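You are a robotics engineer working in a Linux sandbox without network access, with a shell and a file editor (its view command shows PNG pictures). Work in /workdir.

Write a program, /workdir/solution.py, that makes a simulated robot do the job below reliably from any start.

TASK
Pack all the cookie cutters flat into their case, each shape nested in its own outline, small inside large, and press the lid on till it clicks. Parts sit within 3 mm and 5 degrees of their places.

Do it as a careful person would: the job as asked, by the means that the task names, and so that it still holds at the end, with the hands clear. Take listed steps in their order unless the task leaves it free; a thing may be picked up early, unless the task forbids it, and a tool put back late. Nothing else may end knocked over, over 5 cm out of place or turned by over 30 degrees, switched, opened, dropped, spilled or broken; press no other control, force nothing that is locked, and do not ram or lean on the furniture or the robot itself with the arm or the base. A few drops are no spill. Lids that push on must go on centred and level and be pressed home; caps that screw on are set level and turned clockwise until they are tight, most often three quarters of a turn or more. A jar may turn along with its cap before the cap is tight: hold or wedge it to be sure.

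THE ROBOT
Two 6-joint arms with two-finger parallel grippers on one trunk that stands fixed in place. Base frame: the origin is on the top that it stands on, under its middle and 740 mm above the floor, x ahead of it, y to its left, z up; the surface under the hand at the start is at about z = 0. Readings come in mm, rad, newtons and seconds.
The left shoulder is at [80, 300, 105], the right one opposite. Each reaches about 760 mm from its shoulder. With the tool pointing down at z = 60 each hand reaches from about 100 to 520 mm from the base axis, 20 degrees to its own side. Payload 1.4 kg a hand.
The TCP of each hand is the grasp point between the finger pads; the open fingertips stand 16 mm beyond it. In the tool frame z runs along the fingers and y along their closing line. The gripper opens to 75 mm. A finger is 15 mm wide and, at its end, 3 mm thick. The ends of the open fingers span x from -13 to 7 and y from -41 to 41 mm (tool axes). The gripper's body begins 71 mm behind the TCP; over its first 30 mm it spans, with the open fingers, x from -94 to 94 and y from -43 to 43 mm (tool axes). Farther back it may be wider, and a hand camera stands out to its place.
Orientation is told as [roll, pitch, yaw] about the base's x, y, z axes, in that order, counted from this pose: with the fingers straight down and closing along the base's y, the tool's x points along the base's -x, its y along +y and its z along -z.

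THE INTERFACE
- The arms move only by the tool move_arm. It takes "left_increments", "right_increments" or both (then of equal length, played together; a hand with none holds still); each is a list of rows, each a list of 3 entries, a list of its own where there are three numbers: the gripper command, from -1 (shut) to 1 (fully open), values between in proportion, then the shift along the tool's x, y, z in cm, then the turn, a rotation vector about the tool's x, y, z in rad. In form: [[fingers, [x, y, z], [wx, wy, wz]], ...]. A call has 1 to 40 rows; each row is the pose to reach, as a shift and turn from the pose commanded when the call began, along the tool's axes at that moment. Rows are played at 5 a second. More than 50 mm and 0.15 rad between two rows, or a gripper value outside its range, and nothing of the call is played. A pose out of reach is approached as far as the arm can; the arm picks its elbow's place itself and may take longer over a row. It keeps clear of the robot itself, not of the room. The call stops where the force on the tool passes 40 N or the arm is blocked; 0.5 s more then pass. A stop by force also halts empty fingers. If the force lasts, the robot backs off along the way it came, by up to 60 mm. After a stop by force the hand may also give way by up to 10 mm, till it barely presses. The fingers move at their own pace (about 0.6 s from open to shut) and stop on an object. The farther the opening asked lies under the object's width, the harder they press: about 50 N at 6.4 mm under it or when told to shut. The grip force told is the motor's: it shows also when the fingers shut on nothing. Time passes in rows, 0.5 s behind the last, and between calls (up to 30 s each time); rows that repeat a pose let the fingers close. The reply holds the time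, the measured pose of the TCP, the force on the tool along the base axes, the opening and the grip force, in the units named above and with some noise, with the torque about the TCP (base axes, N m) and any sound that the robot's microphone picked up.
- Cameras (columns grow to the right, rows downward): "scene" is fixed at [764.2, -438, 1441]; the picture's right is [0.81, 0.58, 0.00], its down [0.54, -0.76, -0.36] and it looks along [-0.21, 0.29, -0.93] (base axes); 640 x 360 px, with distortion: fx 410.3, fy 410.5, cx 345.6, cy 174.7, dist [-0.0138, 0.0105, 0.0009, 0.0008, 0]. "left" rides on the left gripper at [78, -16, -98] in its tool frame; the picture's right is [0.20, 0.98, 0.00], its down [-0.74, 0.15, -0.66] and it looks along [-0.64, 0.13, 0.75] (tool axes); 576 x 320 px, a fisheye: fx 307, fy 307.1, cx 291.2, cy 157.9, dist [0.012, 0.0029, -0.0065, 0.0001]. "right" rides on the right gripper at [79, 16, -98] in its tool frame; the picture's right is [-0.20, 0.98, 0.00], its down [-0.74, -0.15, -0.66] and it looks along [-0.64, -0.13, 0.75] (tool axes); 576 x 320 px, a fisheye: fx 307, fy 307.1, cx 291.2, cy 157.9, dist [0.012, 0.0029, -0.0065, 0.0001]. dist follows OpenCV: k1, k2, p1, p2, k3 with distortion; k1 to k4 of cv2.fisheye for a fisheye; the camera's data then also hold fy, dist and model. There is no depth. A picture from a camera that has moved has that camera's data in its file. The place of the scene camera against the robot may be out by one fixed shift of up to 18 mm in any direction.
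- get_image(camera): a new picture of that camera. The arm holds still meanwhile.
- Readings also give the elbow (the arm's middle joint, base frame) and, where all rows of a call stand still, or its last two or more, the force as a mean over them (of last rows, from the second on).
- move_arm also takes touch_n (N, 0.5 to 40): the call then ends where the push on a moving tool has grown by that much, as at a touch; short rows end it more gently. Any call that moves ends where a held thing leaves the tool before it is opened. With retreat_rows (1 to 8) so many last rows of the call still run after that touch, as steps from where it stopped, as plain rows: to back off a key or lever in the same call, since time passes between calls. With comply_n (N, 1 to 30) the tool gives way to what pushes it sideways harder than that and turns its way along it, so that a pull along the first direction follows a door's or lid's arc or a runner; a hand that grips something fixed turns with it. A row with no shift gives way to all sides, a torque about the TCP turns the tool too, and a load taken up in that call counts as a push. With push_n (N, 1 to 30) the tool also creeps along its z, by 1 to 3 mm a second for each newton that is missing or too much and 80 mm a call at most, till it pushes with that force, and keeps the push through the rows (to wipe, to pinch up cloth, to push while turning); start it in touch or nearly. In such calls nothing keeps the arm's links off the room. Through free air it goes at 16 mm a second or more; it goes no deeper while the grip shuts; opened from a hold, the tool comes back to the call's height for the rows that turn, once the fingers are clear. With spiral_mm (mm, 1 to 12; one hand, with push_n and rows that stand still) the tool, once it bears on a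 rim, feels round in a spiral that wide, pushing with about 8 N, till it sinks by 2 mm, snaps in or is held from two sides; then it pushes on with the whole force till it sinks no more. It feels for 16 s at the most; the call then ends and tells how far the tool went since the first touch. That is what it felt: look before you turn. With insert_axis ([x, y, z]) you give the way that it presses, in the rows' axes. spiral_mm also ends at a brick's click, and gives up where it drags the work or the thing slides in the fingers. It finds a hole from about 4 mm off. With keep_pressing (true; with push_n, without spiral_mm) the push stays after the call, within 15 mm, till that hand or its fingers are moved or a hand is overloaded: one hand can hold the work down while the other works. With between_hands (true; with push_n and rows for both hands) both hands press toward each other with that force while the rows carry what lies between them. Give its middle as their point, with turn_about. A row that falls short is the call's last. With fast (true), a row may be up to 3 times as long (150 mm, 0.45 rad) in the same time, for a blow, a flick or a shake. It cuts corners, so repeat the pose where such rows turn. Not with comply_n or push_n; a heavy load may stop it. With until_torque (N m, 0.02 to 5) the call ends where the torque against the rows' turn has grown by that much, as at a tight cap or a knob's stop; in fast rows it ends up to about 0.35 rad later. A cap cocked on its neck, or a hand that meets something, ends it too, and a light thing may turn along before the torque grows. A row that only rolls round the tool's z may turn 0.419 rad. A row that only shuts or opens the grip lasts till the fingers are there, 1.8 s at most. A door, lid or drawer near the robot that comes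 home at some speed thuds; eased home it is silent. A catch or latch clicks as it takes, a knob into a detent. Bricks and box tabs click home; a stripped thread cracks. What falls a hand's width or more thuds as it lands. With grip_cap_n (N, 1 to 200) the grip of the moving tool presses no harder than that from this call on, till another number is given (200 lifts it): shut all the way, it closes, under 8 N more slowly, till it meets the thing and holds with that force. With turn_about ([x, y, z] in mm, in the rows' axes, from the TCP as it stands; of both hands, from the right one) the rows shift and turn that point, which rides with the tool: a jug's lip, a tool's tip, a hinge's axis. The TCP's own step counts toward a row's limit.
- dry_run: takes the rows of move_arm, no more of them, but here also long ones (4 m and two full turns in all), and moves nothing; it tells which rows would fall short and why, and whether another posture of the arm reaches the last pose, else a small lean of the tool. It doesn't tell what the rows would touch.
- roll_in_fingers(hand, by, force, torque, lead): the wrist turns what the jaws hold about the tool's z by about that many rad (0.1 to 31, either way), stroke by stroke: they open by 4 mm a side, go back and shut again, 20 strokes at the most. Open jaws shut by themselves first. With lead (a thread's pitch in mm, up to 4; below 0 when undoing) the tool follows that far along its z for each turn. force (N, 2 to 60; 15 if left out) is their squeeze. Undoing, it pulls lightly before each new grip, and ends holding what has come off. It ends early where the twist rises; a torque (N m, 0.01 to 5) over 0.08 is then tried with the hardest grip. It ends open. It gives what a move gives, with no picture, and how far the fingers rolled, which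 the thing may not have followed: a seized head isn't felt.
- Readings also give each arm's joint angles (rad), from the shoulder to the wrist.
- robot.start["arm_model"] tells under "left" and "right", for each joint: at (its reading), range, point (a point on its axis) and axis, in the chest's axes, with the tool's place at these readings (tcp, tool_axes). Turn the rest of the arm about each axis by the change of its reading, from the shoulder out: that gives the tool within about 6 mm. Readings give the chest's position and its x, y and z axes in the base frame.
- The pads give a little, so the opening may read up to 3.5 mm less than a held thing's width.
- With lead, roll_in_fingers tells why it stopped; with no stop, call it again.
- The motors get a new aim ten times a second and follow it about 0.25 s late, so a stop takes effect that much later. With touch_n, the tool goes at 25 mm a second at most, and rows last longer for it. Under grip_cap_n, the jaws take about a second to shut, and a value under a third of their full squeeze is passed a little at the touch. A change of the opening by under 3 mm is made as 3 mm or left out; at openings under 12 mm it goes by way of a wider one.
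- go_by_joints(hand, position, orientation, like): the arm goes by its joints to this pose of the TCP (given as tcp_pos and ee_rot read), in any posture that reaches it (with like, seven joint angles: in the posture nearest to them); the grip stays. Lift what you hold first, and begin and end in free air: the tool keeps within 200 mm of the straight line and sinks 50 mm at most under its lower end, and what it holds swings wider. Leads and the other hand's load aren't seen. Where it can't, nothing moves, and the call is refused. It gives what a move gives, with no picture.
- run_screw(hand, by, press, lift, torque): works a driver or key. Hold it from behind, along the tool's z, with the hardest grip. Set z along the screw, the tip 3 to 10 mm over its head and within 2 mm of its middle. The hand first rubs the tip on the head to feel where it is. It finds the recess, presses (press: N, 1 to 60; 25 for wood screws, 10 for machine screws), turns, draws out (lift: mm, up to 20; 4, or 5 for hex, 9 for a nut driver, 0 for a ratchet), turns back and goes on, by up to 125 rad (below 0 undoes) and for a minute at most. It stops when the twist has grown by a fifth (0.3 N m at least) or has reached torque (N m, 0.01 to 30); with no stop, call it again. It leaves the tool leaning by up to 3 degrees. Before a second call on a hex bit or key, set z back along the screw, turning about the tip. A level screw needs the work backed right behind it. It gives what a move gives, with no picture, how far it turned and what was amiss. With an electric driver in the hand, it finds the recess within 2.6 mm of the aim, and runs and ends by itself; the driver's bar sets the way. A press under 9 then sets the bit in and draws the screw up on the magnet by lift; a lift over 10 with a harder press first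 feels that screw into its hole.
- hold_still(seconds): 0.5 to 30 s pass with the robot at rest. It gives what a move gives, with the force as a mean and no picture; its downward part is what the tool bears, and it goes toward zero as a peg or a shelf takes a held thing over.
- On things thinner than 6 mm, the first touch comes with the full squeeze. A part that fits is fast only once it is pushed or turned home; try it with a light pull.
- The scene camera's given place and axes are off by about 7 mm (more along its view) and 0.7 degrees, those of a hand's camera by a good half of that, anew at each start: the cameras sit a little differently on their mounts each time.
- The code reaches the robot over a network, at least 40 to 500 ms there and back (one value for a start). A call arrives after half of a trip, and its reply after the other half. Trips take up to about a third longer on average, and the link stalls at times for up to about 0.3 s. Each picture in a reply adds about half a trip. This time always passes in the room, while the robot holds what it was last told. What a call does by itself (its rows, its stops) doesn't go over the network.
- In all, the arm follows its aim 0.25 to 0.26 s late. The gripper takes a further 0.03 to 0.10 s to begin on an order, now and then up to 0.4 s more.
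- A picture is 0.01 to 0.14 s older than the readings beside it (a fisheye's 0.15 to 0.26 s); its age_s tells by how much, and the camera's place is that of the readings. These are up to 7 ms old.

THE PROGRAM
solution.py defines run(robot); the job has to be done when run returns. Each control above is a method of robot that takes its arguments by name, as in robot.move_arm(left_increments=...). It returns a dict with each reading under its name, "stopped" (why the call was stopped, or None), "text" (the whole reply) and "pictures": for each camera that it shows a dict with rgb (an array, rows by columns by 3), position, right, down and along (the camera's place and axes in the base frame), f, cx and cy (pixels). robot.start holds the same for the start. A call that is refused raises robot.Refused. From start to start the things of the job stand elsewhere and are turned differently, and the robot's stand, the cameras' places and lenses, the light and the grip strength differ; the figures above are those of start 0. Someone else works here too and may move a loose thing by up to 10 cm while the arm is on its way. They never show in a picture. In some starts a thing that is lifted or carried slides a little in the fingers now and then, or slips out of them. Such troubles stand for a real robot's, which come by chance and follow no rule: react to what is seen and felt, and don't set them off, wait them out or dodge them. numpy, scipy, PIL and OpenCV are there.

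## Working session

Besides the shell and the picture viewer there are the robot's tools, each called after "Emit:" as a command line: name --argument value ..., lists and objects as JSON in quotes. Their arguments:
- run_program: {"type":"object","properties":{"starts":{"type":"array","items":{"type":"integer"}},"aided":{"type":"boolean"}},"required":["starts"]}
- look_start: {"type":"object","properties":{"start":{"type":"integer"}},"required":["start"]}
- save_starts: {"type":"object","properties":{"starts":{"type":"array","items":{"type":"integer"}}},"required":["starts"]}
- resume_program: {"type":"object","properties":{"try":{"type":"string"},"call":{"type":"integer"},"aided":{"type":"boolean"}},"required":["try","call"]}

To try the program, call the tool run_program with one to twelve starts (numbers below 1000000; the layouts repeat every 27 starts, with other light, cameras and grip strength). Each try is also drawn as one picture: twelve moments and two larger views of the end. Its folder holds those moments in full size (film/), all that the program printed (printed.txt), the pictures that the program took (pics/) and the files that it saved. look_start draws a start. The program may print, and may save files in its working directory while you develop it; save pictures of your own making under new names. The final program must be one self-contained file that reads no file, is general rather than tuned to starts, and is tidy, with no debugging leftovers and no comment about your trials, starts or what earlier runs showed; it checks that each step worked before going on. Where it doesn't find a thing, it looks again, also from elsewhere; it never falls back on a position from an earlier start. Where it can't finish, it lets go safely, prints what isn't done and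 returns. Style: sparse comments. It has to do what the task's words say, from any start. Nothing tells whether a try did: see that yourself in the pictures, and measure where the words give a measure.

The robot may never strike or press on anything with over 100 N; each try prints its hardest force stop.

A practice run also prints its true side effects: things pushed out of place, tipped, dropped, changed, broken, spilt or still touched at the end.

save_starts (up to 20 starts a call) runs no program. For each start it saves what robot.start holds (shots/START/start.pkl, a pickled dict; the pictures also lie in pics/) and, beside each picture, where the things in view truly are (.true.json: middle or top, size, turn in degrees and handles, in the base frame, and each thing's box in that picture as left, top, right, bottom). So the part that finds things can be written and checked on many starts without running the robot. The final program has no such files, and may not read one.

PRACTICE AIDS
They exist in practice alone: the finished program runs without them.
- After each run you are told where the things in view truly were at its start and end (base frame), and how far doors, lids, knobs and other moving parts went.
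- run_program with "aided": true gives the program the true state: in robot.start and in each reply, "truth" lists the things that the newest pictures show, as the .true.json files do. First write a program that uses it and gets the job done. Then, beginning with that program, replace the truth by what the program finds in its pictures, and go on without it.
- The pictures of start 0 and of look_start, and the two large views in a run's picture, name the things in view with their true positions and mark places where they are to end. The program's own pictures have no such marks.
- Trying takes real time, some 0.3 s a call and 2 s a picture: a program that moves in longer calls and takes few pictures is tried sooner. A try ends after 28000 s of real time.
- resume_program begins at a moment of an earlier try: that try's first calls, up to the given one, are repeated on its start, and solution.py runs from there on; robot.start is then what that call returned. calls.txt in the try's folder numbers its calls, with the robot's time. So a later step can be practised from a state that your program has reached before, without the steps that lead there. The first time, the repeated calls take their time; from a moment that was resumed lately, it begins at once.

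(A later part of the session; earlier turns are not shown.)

Emit:
run_program --starts '[270,271,272,273,274,275,276,277,278,279,280,281]'

```text
start 270: the program ran to its end; ended at 1370 s after 1025 calls; force stops 0; side effects: none; picture: runs/052_start270/film.png
truly, at the start (base frame, mm): large star cutter middle [208.0, 167.0, 11.0], turned 174.0 degrees; medium star cutter middle [325.0, -356.0, 11.0], turned -27.0 degrees; small star cutter middle [585.0, -144.0, 11.0], turned -52.0 degrees; large heart cutter middle [501.0, -429.0, 11.0], turned -73.0 degrees; medium heart cutter middle [331.0, -25.0, 11.0], turned 37.0 degrees; small heart cutter middle [649.0, -197.0, 11.0], turned -175.0 degrees; large round cutter middle [610.0, -498.0, 11.0], turned -43.0 degrees; medium round cutter middle [231.0, -176.0, 11.0], turned -63.0 degrees; small round cutter middle [622.0, -373.0, 11.0], turned -83.0 degrees; tiny round cutter middle [184.0, -65.0, 11.0], turned -57.0 degrees; large square cutter middle [708.0, -286.0, 11.0], turned -104.0 degrees; medium square cutter middle [106.0, -161.0, 11.0], turned -46.0 degrees; small square cutter middle [299.0, -119.0, 11.0], turned 46.0 degrees; cutter case lid middle [805.0, -118.0, 21.0], turned 120.0 degrees; cookie cutter case middle [438.0, -198.0, 18.0], turned -45.0 degrees
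truly, at the end (base frame, mm): small star cutter middle [441.0, -135.0, 19.0], turned -117.0 degrees; medium heart cutter middle [503.0, -197.0, 19.0], turned -46.0 degrees; small heart cutter middle [504.0, -196.0, 19.0], turned -46.0 degrees; large square cutter middle [438.0, -261.0, 19.0], turned 135.0 degrees; cutter case lid middle [438.0, -198.0, 48.0], turned -45.0 degrees; cookie cutter case middle [438.0, -198.0, 18.0], turned -45.0 degrees
Trying again: the small round cutter is not where it was.
Trying again: the small heart cutter is not where it was.
Trying again: the small heart cutter is not where it was.
Trying again: the small heart cutter is not where it was.
Trying again: the small heart cutter does not show in the fingers.
Trying again: the arm was stopped.
Trying again: the arm was stopped.
The cutters are packed and the lid has clicked shut.

start 271: the program ran to its end; ended at 935 s after 852 calls; force stops 0; side effects: none; picture: runs/052_start271/film.png
truly, at the start (base frame, mm): large star cutter middle [333.0, 143.0, 11.0], turned -175.0 degrees; medium star cutter middle [150.0, -246.0, 11.0], turned 8.0 degrees; small star cutter middle [125.0, -415.0, 11.0], turned -58.0 degrees; large heart cutter middle [268.0, -680.0, 11.0], turned 15.0 degrees; medium heart cutter middle [624.0, -148.0, 11.0], turned -97.0 degrees; small heart cutter middle [341.0, -460.0, 11.0], turned -67.0 degrees; large round cutter middle [188.0, -510.0, 11.0], turned -88.0 degrees; medium round cutter middle [461.0, -118.0, 11.0], turned -171.0 degrees; small round cutter middle [283.0, -583.0, 11.0], turned 151.0 degrees; tiny round cutter middle [118.0, -170.0, 11.0], turned 55.0 degrees; large square cutter middle [404.0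, -645.0, 11.0], turned 8.0 degrees; medium square cutter middle [271.0, -39.0, 11.0], turned 57.0 degrees; small square cutter middle [399.0, 60.0, 11.0], turned 58.0 degrees; cutter case lid middle [590.0, -389.0, 21.0], turned 24.0 degrees; cookie cutter case middle [320.0, -300.0, 18.0], turned -90.0 degrees
truly, at the end (base frame, mm): large star cutter middle [362.0, -252.0, 19.0], turned 53.0 degrees; medium heart cutter middle [366.0, -346.0, 19.0], turned -90.0 degrees; medium round cutter middle [276.0, -255.0, 19.0], turned 132.0 degrees; small square cutter middle [276.0, -345.0, 19.0], turned -90.0 degrees; cutter case lid middle [320.0, -300.0, 48.0], turned 0.0 degrees
The cutters are packed and the lid has clicked shut.

start 272: the program ran to its end; ended at 1080 s after 759 calls; force stops 0; side effects: none; picture: runs/052_start272/film.png
truly, at the start (base frame, mm): large star cutter middle [250.0, 119.0, 11.0], turned -176.0 degrees; medium star cutter middle [527.0, 11.0, 11.0], turned -171.0 degrees; small star cutter middle [562.0, -84.0, 11.0], turned -107.0 degrees; large heart cutter middle [358.0, -500.0, 11.0], turned -63.0 degrees; medium heart cutter middle [327.0, 0.0, 11.0], turned -99.0 degrees; small heart cutter middle [349.0, -369.0, 11.0], turned 28.0 degrees; large round cutter middle [699.0, -522.0, 11.0], turned 41.0 degrees; medium round cutter middle [218.0, -321.0, 11.0], turned 50.0 degrees; small round cutter middle [497.0, -611.0, 11.0], turned -85.0 degrees; tiny round cutter middle [243.0, -214.0, 11.0], turned 21.0 degrees; large square cutter middle [526.0, -408.0, 11.0], turned 173.0 degrees; medium square cutter middle [208.0, -66.0, 11.0], turned -147.0 degrees; small square cutter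 middle [434.0, 27.0, 11.0], turned -71.0 degrees; cutter case lid middle [742.0, -263.0, 21.0], turned 69.0 degrees; cookie cutter case middle [438.0, -198.0, 18.0], turned -45.0 degrees
truly, at the end (base frame, mm): large star cutter middle [435.0, -134.0, 19.0], turned 99.0 degrees; medium star cutter middle [438.0, -133.0, 19.0], turned 27.0 degrees; small star cutter middle [441.0, -135.0, 19.0], turned -117.0 degrees; medium heart cutter middle [504.0, -198.0, 19.0], turned -45.0 degrees; small square cutter middle [441.0, -262.0, 19.0], turned -45.0 degrees; cutter case lid middle [438.0, -198.0, 48.0], turned 45.0 degrees; cookie cutter case middle [438.0, -198.0, 18.0], turned -45.0 degrees
The cutters are packed and the lid has clicked shut.

start 273: the program ran to its end; ended at 931 s after 790 calls; force stops 0; side effects: none; picture: runs/052_start273/film.png
truly, at the start (base frame, mm): large star cutter middle [362.0, 130.0, 11.0], turned 155.0 degrees; medium star cutter middle [127.0, -39.0, 11.0], turned -95.0 degrees; small star cutter middle [327.0, -364.0, 11.0], turned 94.0 degrees; large heart cutter middle [425.0, -616.0, 11.0], turned -151.0 degrees; medium heart cutter middle [245.0, -151.0, 11.0], turned -132.0 degrees; small heart cutter middle [498.0, -462.0, 11.0], turned -113.0 degrees; large round cutter middle [788.0, -521.0, 11.0], turned 0.0 degrees; medium round cutter middle [206.0, -248.0, 11.0], turned -38.0 degrees; small round cutter middle [753.0, -373.0, 11.0], turned -32.0 degrees; tiny round cutter middle [228.0, -63.0, 11.0], turned -61.0 degrees; large square cutter middle [278.0, -294.0, 11.0], turned 119.0 degrees; medium square cutter middle [425.0, 10.0, 11.0], turned -146.0 degrees; small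 square cutter middle [485.0, -52.0, 11.0], turned -9.0 degrees; cutter case lid middle [807.0, -121.0, 21.0], turned 89.0 degrees; cookie cutter case middle [438.0, -198.0, 18.0], turned -45.0 degrees
truly, at the end (base frame, mm): large star cutter middle [435.0, -135.0, 19.0], turned 98.0 degrees; small round cutter middle [375.0, -198.0, 19.0], turned -76.0 degrees; medium square cutter middle [439.0, -261.0, 19.0], turned -135.0 degrees; small square cutter middle [439.0, -262.0, 19.0], turned -45.0 degrees; cutter case lid middle [438.0, -198.0, 48.0], turned 135.0 degrees; cookie cutter case middle [438.0, -198.0, 18.0], turned -45.0 degrees
The cutters are packed and the lid has clicked shut.

start 274: the program ran to its end; ended at 1057 s after 768 calls; force stops 0; side effects: none; picture: runs/052_start274/film.png
truly, at the start (base frame, mm): large star cutter middle [240.0, 155.0, 11.0], turned 57.0 degrees; medium star cutter middle [317.0, -90.0, 11.0], turned -100.0 degrees; small star cutter middle [160.0, -113.0, 11.0], turned 60.0 degrees; large heart cutter middle [386.0, -583.0, 11.0], turned 50.0 degrees; medium heart cutter middle [320.0, 37.0, 11.0], turned -115.0 degrees; small heart cutter middle [657.0, -461.0, 11.0], turned 0.0 degrees; large round cutter middle [467.0, -430.0, 11.0], turned -29.0 degrees; medium round cutter middle [210.0, 48.0, 11.0], turned -177.0 degrees; small round cutter middle [563.0, -486.0, 11.0], turned -153.0 degrees; tiny round cutter middle [216.0, -278.0, 11.0], turned 83.0 degrees; large square cutter middle [619.0, -305.0, 11.0], turned 127.0 degrees; medium square cutter middle [514.0, -60.0, 11.0], turned -156.0 degrees; small square cutter middle [578.0, -30.0, 11.0], turned -30.0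 degrees; cutter case lid middle [736.0, -189.0, 21.0], turned -134.0 degrees
truly, at the end (base frame, mm): large star cutter middle [437.0, -133.0, 19.0], turned 26.0 degrees; medium heart cutter middle [503.0, -198.0, 19.0], turned -45.0 degrees; medium square cutter middle [440.0, -262.0, 19.0], turned 136.0 degrees; small square cutter middle [439.0, -262.0, 19.0], turned -135.0 degrees; cutter case lid middle [438.0, -198.0, 48.0], turned -135.0 degrees; cookie cutter case middle [438.0, -198.0, 18.0], turned -45.0 degrees
Trying again: the small heart cutter is not where it was.
Trying again: the small heart cutter does not show in the fingers.
Trying again: the large square cutter is not where it was.
The cutters are packed and the lid has clicked shut.

start 275: the program ran to its end; ended at 4500 s after 3672 calls; force stops 0; side effects: none; picture: runs/052_start275/film.png
truly, at the start (base frame, mm): large star cutter middle [104.0, 96.0, 11.0], turned -38.0 degrees; medium star cutter middle [197.0, 108.0, 11.0], turned -48.0 degrees; small star cutter middle [428.0, 202.0, 11.0], turned -29.0 degrees; large heart cutter middle [293.0, -328.0, 11.0], turned 124.0 degrees; medium heart cutter middle [220.0, 12.0, 11.0], turned 4.0 degrees; small heart cutter middle [535.0, -23.0, 11.0], turned -62.0 degrees; large round cutter middle [380.0, -513.0, 11.0], turned 33.0 degrees; medium round cutter middle [214.0, -285.0, 11.0], turned -39.0 degrees; small round cutter middle [544.0, -289.0, 11.0], turned -28.0 degrees; tiny round cutter middle [146.0, -239.0, 11.0], turned -107.0 degrees; large square cutter middle [598.0, -428.0, 11.0], turned -106.0 degrees; medium square cutter middle [60.0, -142.0, 11.0], turned 44.0 degrees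; small square cutter middle [457.0, 77.0, 11.0], turned 118.0 degrees; cutter case lid middle [721.0, -90.0, 21.0], turned 75.0 degrees; cookie cutter case middle [368.0, -127.0, 18.0], turned -45.0 degrees
truly, at the end (base frame, mm): large star cutter middle [104.0, 96.0, 11.0], turned -38.0 degrees; medium star cutter middle [197.0, 108.0, 11.0], turned -48.0 degrees; small star cutter middle [429.0, 207.0, 11.0], turned -27.0 degrees; large heart cutter middle [293.0, -328.0, 11.0], turned 124.0 degrees; medium heart cutter middle [220.0, 12.0, 11.0], turned 4.0 degrees; small heart cutter middle [535.0, -23.0, 11.0], turned -62.0 degrees; large round cutter middle [380.0, -513.0, 11.0], turned 33.0 degrees; medium round cutter middle [214.0, -285.0, 11.0], turned -39.0 degrees; small round cutter middle [425.0, -368.0, 11.0], turned 55.0 degrees; tiny round cutter middle [373.0, -134.0, 23.0], turned -166.0 degrees; large square cutter middle [598.0, -428.0, 11.0], turned -106.0 degrees; medium square cutter middle [60.0, -142.0, 11.0], turned 44.0 degrees; small square cutter middle [457.0, 77.0, 11.0], turned 118.0 degrees; cutter case lid middle [721.0, -90.0, 21.0], turned 75.0 degrees; cookie cutter case middle [368.0, -127.0, 18.0], turned -45.0 degrees
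tiny round cutter.
Trying again: the tiny round cutter is not where it was.
Trying again: the tiny round cutter does not show in the fingers.
The tiny round cutter has slipped out of the fingers.
Trying again: the tiny round cutter is not where it was.
Trying again: the tiny round cutter is not where it was.
Trying again: the tiny round cutter is not where it was.
Trying again: the tiny round cutter is not where it was.
Trying again: the tiny round cutter is not where it was.
Trying again: there is no clear way to the tiny round cutter.
Trying again: the tiny round cutter is not where it was.
Trying again: the tiny round cutter is not where it was.
Trying again: the tiny round cutter is not where it was.
Trying again: a tiny cutter was not found.
Trying again: the tiny round cutter is not where it was.
Trying again: the tiny round cutter is not where it was.
Trying again: the tiny round cutter is not where it was.
Trying again: a tiny cutter was not found.
Trying again: the tiny round cutter is not where it was.
Trying again: the tiny round cutter is not where it was.
Trying again: the tiny round cutter is not where it was.
Trying again: the fingers missed the tiny round cutter.
Trying again: the fingers missed the tiny round cutter.
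Trying again: the tiny round cutter is not where it was.
Trying again: the tiny round cutter is not where it was.
Trying again: the tiny round cutter is not where it was.
Trying again: the arm was stopped.
Trying again: the tiny round cutter is not where it was.
Trying again: the tiny round cutter is not where it was.
Trying again: the tiny round cutter is not where it was.
Trying again: the fingers missed the tiny round cutter.
Trying again: the tiny round cutter is not where it was.
Trying again: the tiny round cutter is not where it was.
Trying again: there is no clear way to the tiny round cutter.
Trying again: the tiny round cutter is not where it was.
Trying again: the tiny round cutter is not where it was.
Trying again: the tiny round cutter is not where it was.
Trying again: a tiny cutter was not found.
Trying again: there is no clear way to the tiny round cutter.
Trying again: the tiny round cutter is not where it was.
Trying again: the tiny round cutter is not where it was.
Not done, as the cutters did not all go in. Not packed: large star, large heart, large round, large square, medium star, medium heart, medium round, medium square, small star, small heart, small round, small square, tiny round. The lid is not on.

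start 276: the program ran to its end; ended at 1371 s after 1079 calls; force stops 0; side effects: none; picture: runs/052_start276/film.png
truly, at the start (base frame, mm): large star cutter middle [73.0, -132.0, 11.0], turned 39.0 degrees; medium star cutter middle [333.0, -105.0, 11.0], turned -92.0 degrees; small star cutter middle [485.0, 115.0, 11.0], turned -56.0 degrees; large heart cutter middle [614.0, -233.0, 11.0], turned -57.0 degrees; medium heart cutter middle [257.0, 14.0, 11.0], turned 72.0 degrees; small heart cutter middle [517.0, -244.0, 11.0], turned 140.0 degrees; large round cutter middle [803.0, -160.0, 11.0], turned 114.0 degrees; medium round cutter middle [422.0, -275.0, 11.0], turned 130.0 degrees; small round cutter middle [741.0, -325.0, 11.0], turned 137.0 degrees; tiny round cutter middle [257.0, -59.0, 11.0], turned -163.0 degrees; large square cutter middle [489.0, 215.0, 11.0], turned 108.0 degrees; medium square cutter middle [334.0, -383.0, 11.0], turned -94.0 degrees; small square cutter middle [255.0, 188.0, 11.0], turned 112.0 degrees; cutter case lid middle [793.0, 60.0, 21.0], turned 30.0 degrees; cookie cutter case middle [500.0, -80.0, 18.0], turned 0.0 degrees
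truly, at the end (base frame, mm): large star cutter middle [451.0, -37.0, 19.0], turned 144.0 degrees; medium star cutter middle [452.0, -36.0, 19.0], turned 142.0 degrees; small star cutter middle [456.0, -34.0, 19.0], turned -73.0 degrees; large heart cutter middle [444.0, -294.0, 11.0], turned 0.0 degrees; medium heart cutter middle [299.0, 1.0, 11.0], turned 1.0 degrees; small heart cutter middle [501.0, -10.0, 24.0], turned 11.0 degrees; large round cutter middle [803.0, -160.0, 11.0], turned 114.0 degrees; medium round cutter middle [455.0, -125.0, 19.0], turned -97.0 degrees; small round cutter middle [456.0, -125.0, 19.0], turned 52.0 degrees; tiny round cutter middle [455.0, -124.0, 19.0], turned -105.0 degrees; large square cutter middle [489.0, 215.0, 11.0], turned 108.0 degrees; medium square cutter middle [543.0, -125.0, 19.0], turned 90.0 degrees; small square cutter middle [544.0, -125.0, 19.0], turned 0.0 degrees; cutter case lid middle [793.0, 60.0, 21.0], turned 30.0 degrees; cookie cutter case middle [500.0, -80.0, 18.0], turned 0.0 degrees
Trying again: the medium heart cutter does not go in.
Trying again: the medium square cutter does not go in.
Trying again: the fingers did not get down beside the large heart cutter.
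Trying again: the large heart cutter sits too badly in the fingers.
Trying again: the medium heart cutter does not show in its pocket.
Trying again: there is no clear way to the medium heart cutter.
Trying again: the small heart cutter does not show in its pocket.
Trying again: the small heart cutter does not show in its pocket.
Trying again: the small heart cutter does not show in its pocket.
Trying again: there is no clear way to the small heart cutter.
Trying again: there is no clear way to the small heart cutter.
Trying again: there is no clear way to the small heart cutter.
Trying again: there is no clear way to the small heart cutter.
Trying again: there is no clear way to the small heart cutter.
Trying again: there is no clear way to the small heart cutter.
Trying again: there is no clear way to the small heart cutter.
Trying again: there is no clear way to the small heart cutter.
Trying again: the small heart cutter is not where it was.
Trying again: there is no clear way to the small heart cutter.
Not done, as there is no clear way to the small heart cutter. Not packed: large heart, large round, large square, medium heart, small heart. The lid is not on.

start 277: the program ran to its end; ended at 871 s after 707 calls; force stops 0; side effects: none; picture: runs/052_start277/film.png
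truly, at the start (base frame, mm): large star cutter middle [124.0, 43.0, 11.0], turned 100.0 degrees; medium star cutter middle [274.0, -283.0, 11.0], turned -117.0 degrees; small star cutter middle [112.0, -86.0, 11.0], turned -4.0 degrees; large heart cutter middle [520.0, -437.0, 11.0], turned -51.0 degrees; medium heart cutter middle [471.0, -11.0, 11.0], turned 13.0 degrees; small heart cutter middle [646.0, -621.0, 11.0], turned -39.0 degrees; large round cutter middle [709.0, -494.0, 11.0], turned -123.0 degrees; medium round cutter middle [214.0, -118.0, 11.0], turned -51.0 degrees; small round cutter middle [658.0, -323.0, 11.0], turned -21.0 degrees; tiny round cutter middle [252.0, -35.0, 11.0], turned -150.0 degrees; large square cutter middle [453.0, -648.0, 11.0], turned 103.0 degrees; medium square cutter middle [370.0, -46.0, 11.0], turned -72.0 degrees; small square cutter middle [181.0, -244.0, 11.0], turned 94.0 degrees; cutter case lid middle [779.0, -188.0, 21.0], turned -32.0 degrees
truly, at the end (base frame, mm): medium heart cutter middle [503.0, -198.0, 19.0], turned -45.0 degrees; small round cutter middle [376.0, -198.0, 19.0], turned -62.0 degrees; medium square cutter middle [439.0, -262.0, 19.0], turned -135.0 degrees; cutter case lid middle [438.0, -198.0, 48.0], turned -45.0 degrees; cookie cutter case middle [438.0, -198.0, 18.0], turned -45.0 degrees
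The cutters are packed and the lid has clicked shut.

start 278: the program ran to its end; ended at 727 s after 673 calls; force stops 0; side effects: none; picture: runs/052_start278/film.png
truly, at the start (base frame, mm): large star cutter middle [347.0, -1.0, 11.0], turned 52.0 degrees; medium star cutter middle [262.0, -32.0, 11.0], turned 135.0 degrees; small star cutter middle [286.0, 76.0, 11.0], turned -178.0 degrees; large heart cutter middle [297.0, -387.0, 11.0], turned 46.0 degrees; medium heart cutter middle [174.0, 128.0, 11.0], turned 104.0 degrees; small heart cutter middle [453.0, -341.0, 11.0], turned -124.0 degrees; large round cutter middle [628.0, -424.0, 11.0], turned 51.0 degrees; medium round cutter middle [182.0, -357.0, 11.0], turned 153.0 degrees; small round cutter middle [755.0, -249.0, 11.0], turned 61.0 degrees; tiny round cutter middle [175.0, -92.0, 11.0], turned 44.0 degrees; large square cutter middle [551.0, -383.0, 11.0], turned -62.0 degrees; medium square cutter middle [150.0, -161.0, 11.0], turned 102.0 degrees; small square cutter middle [228.0, 38.0, 11.0], turned -168.0 degrees; cutter case lid middle [681.0, -60.0, 21.0], turned -38.0 degrees; cookie cutter case middle [368.0, -198.0, 18.0], turned -45.0 degrees
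truly, at the end (base frame, mm): large star cutter middle [370.0, -136.0, 19.0], turned -117.0 degrees; small star cutter middle [368.0, -136.0, 19.0], turned 171.0 degrees; small round cutter middle [305.0, -198.0, 19.0], turned 11.0 degrees; cutter case lid middle [368.0, -198.0, 48.0], turned -45.0 degrees
The cutters are packed and the lid has clicked shut.

start 279: the program ran to its end; ended at 908 s after 720 calls; force stops 0; side effects: none; picture: runs/052_start279/film.png
truly, at the start (base frame, mm): large star cutter middle [321.0, 134.0, 11.0], turned 132.0 degrees; medium star cutter middle [534.0, -68.0, 11.0], turned -42.0 degrees; small star cutter middle [456.0, 47.0, 11.0], turned -157.0 degrees; large heart cutter middle [627.0, -295.0, 11.0], turned 97.0 degrees; medium heart cutter middle [230.0, 87.0, 11.0], turned -33.0 degrees; small heart cutter middle [619.0, -426.0, 11.0], turned 91.0 degrees; large round cutter middle [257.0, -387.0, 11.0], turned 57.0 degrees; medium round cutter middle [291.0, -57.0, 11.0], turned 53.0 degrees; small round cutter middle [656.0, -57.0, 11.0], turned 11.0 degrees; tiny round cutter middle [179.0, -18.0, 11.0], turned -69.0 degrees; large square cutter middle [227.0, -286.0, 11.0], turned -104.0 degrees; medium square cutter middle [240.0, -116.0, 11.0], turned -95.0 degrees; small square cutter middle [101.0, 101.0, 11.0], turned -162.0 degrees; cutter case lid middle [789.0, -202.0, 21.0], turned -37.0 degrees; cookie cutter case middle [403.0, -163.0, 18.0], turned -45.0 degrees
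truly, at the end (base frame, mm): large star cutter middle [400.0, -99.0, 19.0], turned 99.0 degrees; medium star cutter middle [405.0, -97.0, 19.0], turned -45.0 degrees; small star cutter middle [402.0, -99.0, 19.0], turned 99.0 degrees; small round cutter middle [340.0, -162.0, 19.0], turned -33.0 degrees; cutter case lid middle [403.0, -163.0, 48.0], turned -45.0 degrees; cookie cutter case middle [403.0, -163.0, 18.0], turned -45.0 degrees
Trying again: the medium square cutter is not where it was.
The cutters are packed and the lid has clicked shut.

start 280: the program ran to its end; ended at 969 s after 860 calls; force stops 0; side effects: none; picture: runs/052_start280/film.png
truly, at the start (base frame, mm): large star cutter middle [237.0, 108.0, 11.0], turned -69.0 degrees; medium star cutter middle [253.0, -218.0, 11.0], turned -123.0 degrees; small star cutter middle [430.0, 23.0, 11.0], turned -77.0 degrees; large heart cutter middle [543.0, -349.0, 11.0], turned -152.0 degrees; medium heart cutter middle [513.0, -69.0, 11.0], turned 150.0 degrees; small heart cutter middle [566.0, 0.0, 11.0], turned 61.0 degrees; large round cutter middle [734.0, -546.0, 11.0], turned 82.0 degrees; medium round cutter middle [299.0, -389.0, 11.0], turned 68.0 degrees; small round cutter middle [435.0, -495.0, 11.0], turned 180.0 degrees; tiny round cutter middle [302.0, -92.0, 11.0], turned 95.0 degrees; large square cutter middle [363.0, -335.0, 11.0], turned 63.0 degrees; medium square cutter middle [143.0, -267.0, 11.0], turned 49.0 degrees; small square cutter middle [373.0, -12.0, 11.0], turned -151.0 degrees; cutter case lid middle [791.0, -276.0, 21.0], turned 71.0 degrees; cookie cutter case middle [438.0, -198.0, 18.0], turned -45.0 degrees
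truly, at the end (base frame, mm): large star cutter middle [440.0, -136.0, 19.0], turned -117.0 degrees; small star cutter middle [441.0, -135.0, 19.0], turned -117.0 degrees; medium heart cutter middle [505.0, -197.0, 19.0], turned -45.0 degrees; small heart cutter middle [504.0, -197.0, 19.0], turned -45.0 degrees; small square cutter middle [440.0, -261.0, 19.0], turned -135.0 degrees; cutter case lid middle [438.0, -198.0, 48.0], turned 45.0 degrees; cookie cutter case middle [438.0, -198.0, 18.0], turned -45.0 degrees
Trying again: the medium heart cutter is not on its seat.
The cutters are packed and the lid has clicked shut.

start 281: the program ran to its end; ended at 810 s after 717 calls; force stops 0; side effects: none; picture: runs/052_start281/film.png
truly, at the start (base frame, mm): large star cutter middle [286.0, -135.0, 11.0], turned 78.0 degrees; medium star cutter middle [464.0, -5.0, 11.0], turned 52.0 degrees; small star cutter middle [333.0, -317.0, 11.0], turned -15.0 degrees; large heart cutter middle [438.0, -568.0, 11.0], turned 149.0 degrees; medium heart cutter middle [305.0, -10.0, 11.0], turned 41.0 degrees; small heart cutter middle [535.0, -356.0, 11.0], turned -33.0 degrees; large round cutter middle [375.0, -432.0, 11.0], turned -51.0 degrees; medium round cutter middle [183.0, 113.0, 11.0], turned -87.0 degrees; small round cutter middle [602.0, -572.0, 11.0], turned 81.0 degrees; tiny round cutter middle [142.0, -172.0, 11.0], turned 82.0 degrees; large square cutter middle [762.0, -436.0, 11.0], turned 13.0 degrees; medium square cutter middle [171.0, -239.0, 11.0], turned -49.0 degrees; small square cutter middle [198.0, -73.0, 11.0], turned -29.0 degrees; cutter case lid middle [781.0, -172.0, 21.0], turned -168.0 degrees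; cookie cutter case middle [438.0, -198.0, 18.0], turned -45.0 degrees
truly, at the end (base frame, mm): medium star cutter middle [437.0, -132.0, 19.0], turned 27.0 degrees; medium heart cutter middle [503.0, -197.0, 19.0], turned -45.0 degrees; large square cutter middle [438.0, -262.0, 19.0], turned -136.0 degrees; cutter case lid middle [438.0, -198.0, 48.0], turned 135.0 degrees; cookie cutter case middle [438.0, -198.0, 18.0], turned -45.0 degrees
The cutters are packed and the lid has clicked shut.
```

```bash
cd /workdir; ls runs/052_start275 | head; ls runs/052_start275/pics | wc -l; head -20 runs/052_start275/printed.txt; head -5 runs/052_start275/calls.txt | cut -c1-300; cmp solution.py dev/final_052.py && echo same
```

```text
calls.txt
film
film.png
pics
printed.txt
solution.py
2566
Trying again: the arm was stopped.
Trying again: the small round cutter could not be lined up.
Trying again: the tiny round cutter does not show in its pocket.
Trying again: the small round cutter does not come down on the table.
Trying again: the small round cutter does not come down on the table.
Trying again: the small round cutter does not come down on the table.
Trying again: the small round cutter does not come down on the table.
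Trying again: the small round cutter does not come down on the table.
Trying again: the small round cutter does not come down on the table.
Trying again: the small round cutter does not come down on the table.
Trying again: the tiny round cutter does not show in its pocket.
Trying again: the tiny round cutter is not where it was.
Trying again: the tiny round cutter is not where it was.
Trying again: the tiny round cutter is not where it was.
Trying again: the tiny round cutter is not where it was.
Trying again: the tiny round cutter is not where it was.
Trying again: the tiny round cutter is not where it was.
Trying again: the tiny round cutter is not where it was.
Trying again: a tiny cutter was not found.
Trying again: the tiny round cutter is not where it was.
1 1.4 s go_by_joints
2 3.4 s move_arm
3 4.1 s go_by_joints
4 6.1 s move_arm
5 6.1 s get_image
same
```

View /workdir/runs/052_start275/film.png

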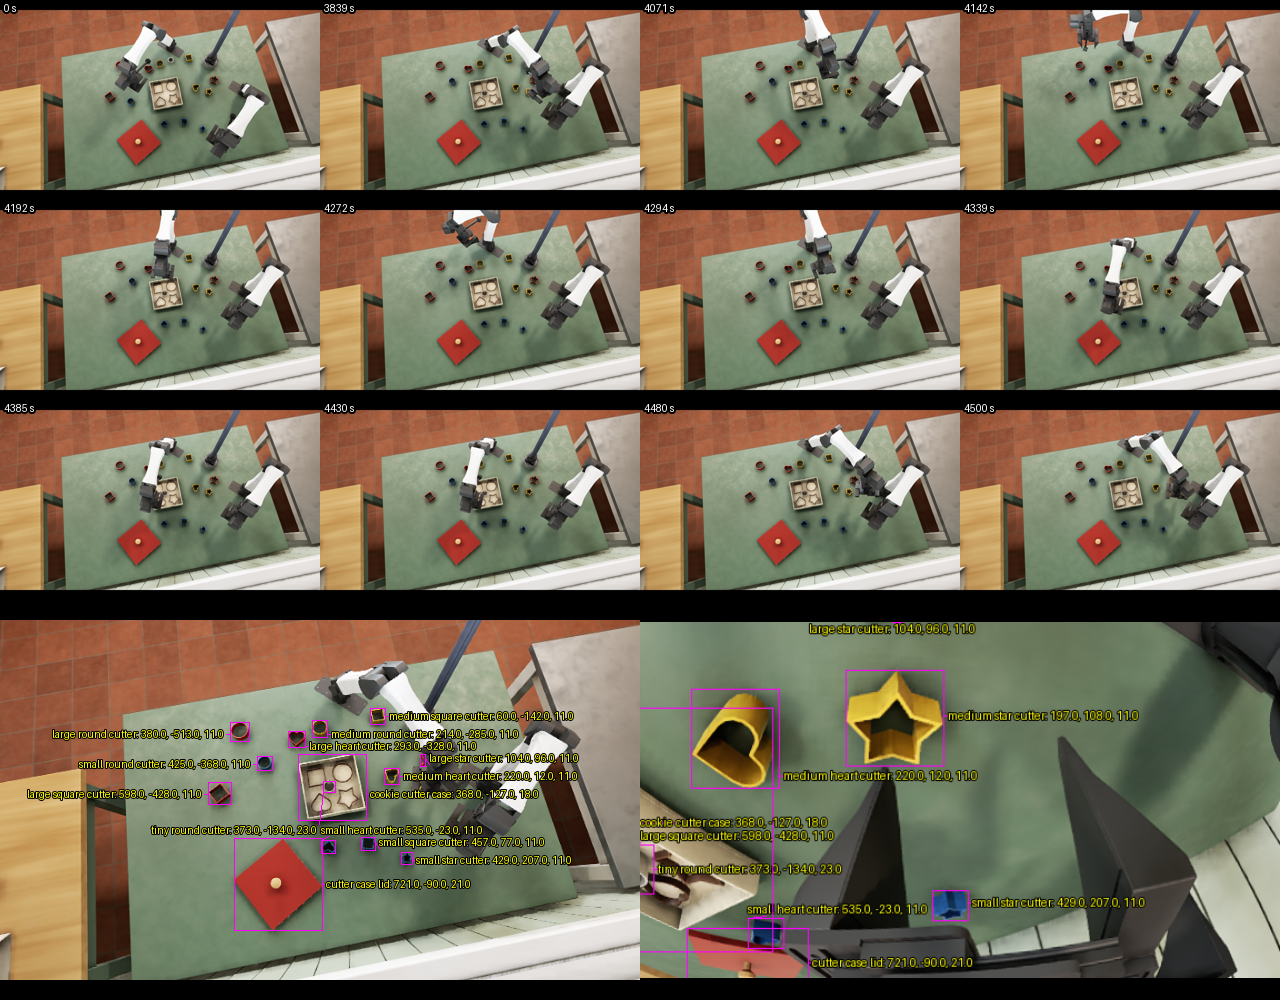

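```bash
cd /workdir; cat dev/pics.py; ls runs/052_start275/pics | head -120 | tr '\n' ' '; sed -n 1,130p runs/052_start275/calls.txt | awk '{printf "%s:%s:%s ", $1,$2,substr($4,1,4)} END {print ""}'; grep -v 'move_arm$\|get_image$\|go_by_joints$\|dry_run$' runs/052_start275/calls.txt | head
```

```text
"""pics.py RUN out n1 n2 ...: contact sheet of the pictures of those calls, with truth of a name"""
import pickle,sys,cv2,numpy as np
run,out=sys.argv[1:3]; ns=[int(a) for a in sys.argv[3:] if a.isdigit()]; name=[a for a in sys.argv[3:] if not a.isdigit()]
st,L=pickle.load(open(f'/workdir/runs/{run}/log.pkl','rb')); ims=[]
for n in ns:
    r=L[n-1]['r']
    for c,p in r['pictures'].items():
        im=cv2.imdecode(p['rgb'],1)[...,::-1].copy(); im=cv2.resize(im,(576,320))
        cv2.putText(im,str(n),(5,20),0,.7,(255,255,255),2); ims.append(im)
    for t in r.get('truth',[]):
        if name and name[0] in t['name']: print(n,t['name'],t['centre'],t['yaw'],t['tilt'])
while len(ims)%2: ims.append(ims[0]*0)
cv2.imwrite(out,np.vstack([np.hstack(ims[k:k+2]) for k in range(0,len(ims),2)]))
000_left.json 000_left.png 000_right.json 000_right.png 000_scene.json 000_scene.png 006_scene.json 006_scene.png 013_right.json 013_right.png 018_right.json 018_right.png 024_right.json 024_right.png 029_scene.json 029_scene.png 030_scene.json 030_scene.png 035_scene.json 035_scene.png 040_right.json 040_right.png 046_scene.json 046_scene.png 050_right.json 050_right.png 053_right.json 053_right.png 056_right.json 056_right.png 061_right.json 061_right.png 066_right.json 066_right.png 069_right.json 069_right.png 073_right.json 073_right.png 074_scene.json 074_scene.png 079_right.json 079_right.png 084_right.json 084_right.png 086_right.json 086_right.png 091_right.json 091_right.png 096_right.json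 096_right.png 099_right.json 099_right.png 1000_right.json 1000_right.png 1001_scene.json 1001_scene.png 1006_right.json 1006_right.png 1007_scene.json 1007_scene.png 1011_right.json 1011_right.png 1012_scene.json 1012_scene.png 1013_scene.json 1013_scene.png 1017_right.json 1017_right.png 1018_scene.json 1018_scene.png 1022_right.json 1022_right.png 1023_scene.json 1023_scene.png 1028_right.json 1028_right.png 102_right.json 102_right.png 1032_right.json 1032_right.png 1036_right.json 1036_right.png 1037_scene.json 1037_scene.png 1041_right.json 1041_right.png 1042_scene.json 1042_scene.png 1046_right.json 1046_right.png 1047_scene.json 1047_scene.png 1051_right.json 1051_right.png 1052_scene.json 1052_scene.png 1056_right.json 1056_right.png 1057_scene.json 1057_scene.png 1061_right.json 1061_right.png 1062_scene.json 1062_scene.png 1066_right.json 1066_right.png 1067_scene.json 1067_scene.png 106_right.json 106_right.png 1071_right.json 1071_right.png 1075_right.json 1075_right.png 1079_right.json 1079_right.png 107_right.json 107_right.png 1080_scene.json 1080_scene.png 1:1.4:go_b 2:3.4:move 3:4.1:go_b 4:6.1:move 5:6.1:get_ 6:7.5:go_b 7:8.9:move 8:9.0:dry_ 9:11.1:move 10:11.9:go_b 11:12.0:get_ 12:14.1:dry_ 13:17.2:move 14:18.0:go_b 15:18.1:get_ 16:18.2:dry_ 17:23.6:move 18:24.4:move 19:25.1:go_b 20:25.2:get_ 21:25.4:dry_ 22:28.1:move 23:28.9:go_b 24:28.9:get_ 25:29.6:get_ 26:30.5:dry_ 27:34.7:move 28:35.5:go_b 29:35.5:get_ 30:36.3:dry_ 31:36.4:dry_ 32:38.4:move 33:39.1:go_b 34:39.2:get_ 35:39.6:dry_ 36:39.7:dry_ 37:43.7:move 38:44.5:go_b 39:44.5:get_ 40:45.8:dry_ 41:48.1:move 42:48.9:go_b 43:48.9:get_ 44:51.0:move 45:51.0:get_ 46:53.0:move 47:54.8:move 48:54.8:get_ 49:55.0:dry_ 50:57.9:move 51:58.7:go_b 52:58.7:get_ 53:60.6:move 54:61.8:move 55:63.0:move 56:63.0:get_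 57:64.3:move 58:65.4:move 59:65.5:get_ 60:66.6:move 61:68.3:move 62:68.4:get_ 63:68.5:get_ 64:69.4:dry_ 65:73.0:move 66:73.8:go_b 67:73.8:get_ 68:74.5:dry_ 69:78.9:move 70:79.6:go_b 71:79.7:get_ 72:82.5:move 73:82.6:get_ 74:83.8:move 75:85.7:move 76:87.5:move 77:87.5:get_ 78:87.7:dry_ 79:90.9:move 80:91.6:go_b 81:91.7:get_ 82:93.3:move 83:94.5:move 84:94.6:get_ 85:95.9:move 86:95.9:get_ 87:97.2:move 88:98.4:move 89:99.5:move 90:99.6:get_ 91:99.8:get_ 92:101.0:move 93:102.2:move 94:103.3:move 95:104.5:move 96:105.7:move 97:105.7:get_ 98:107.0:move 99:108.2:move 100:109.3:move 101:110.5:move 102:110.5:get_ 103:111.4:go_b 104:112.5:move 105:113.7:move 106:114.9:move 107:116.0:move 108:116.1:get_ 109:117.7:move 110:118.8:move 111:118.9:get_ 112:120.2:move 113:121.3:move 114:122.5:move 115:123.6:move 116:123.7:get_ 117:124.8:go_b 118:124.9:get_ 119:125.3:get_ 120:125.8:get_ 121:126.9:go_b 122:129.5:move 123:129.5:get_ 124:131.1:move 125:131.2:get_ 126:132.0:dry_ 127:133.9:move 128:134.7:go_b 129:134.8:get_ 130:134.9:dry_ 
```

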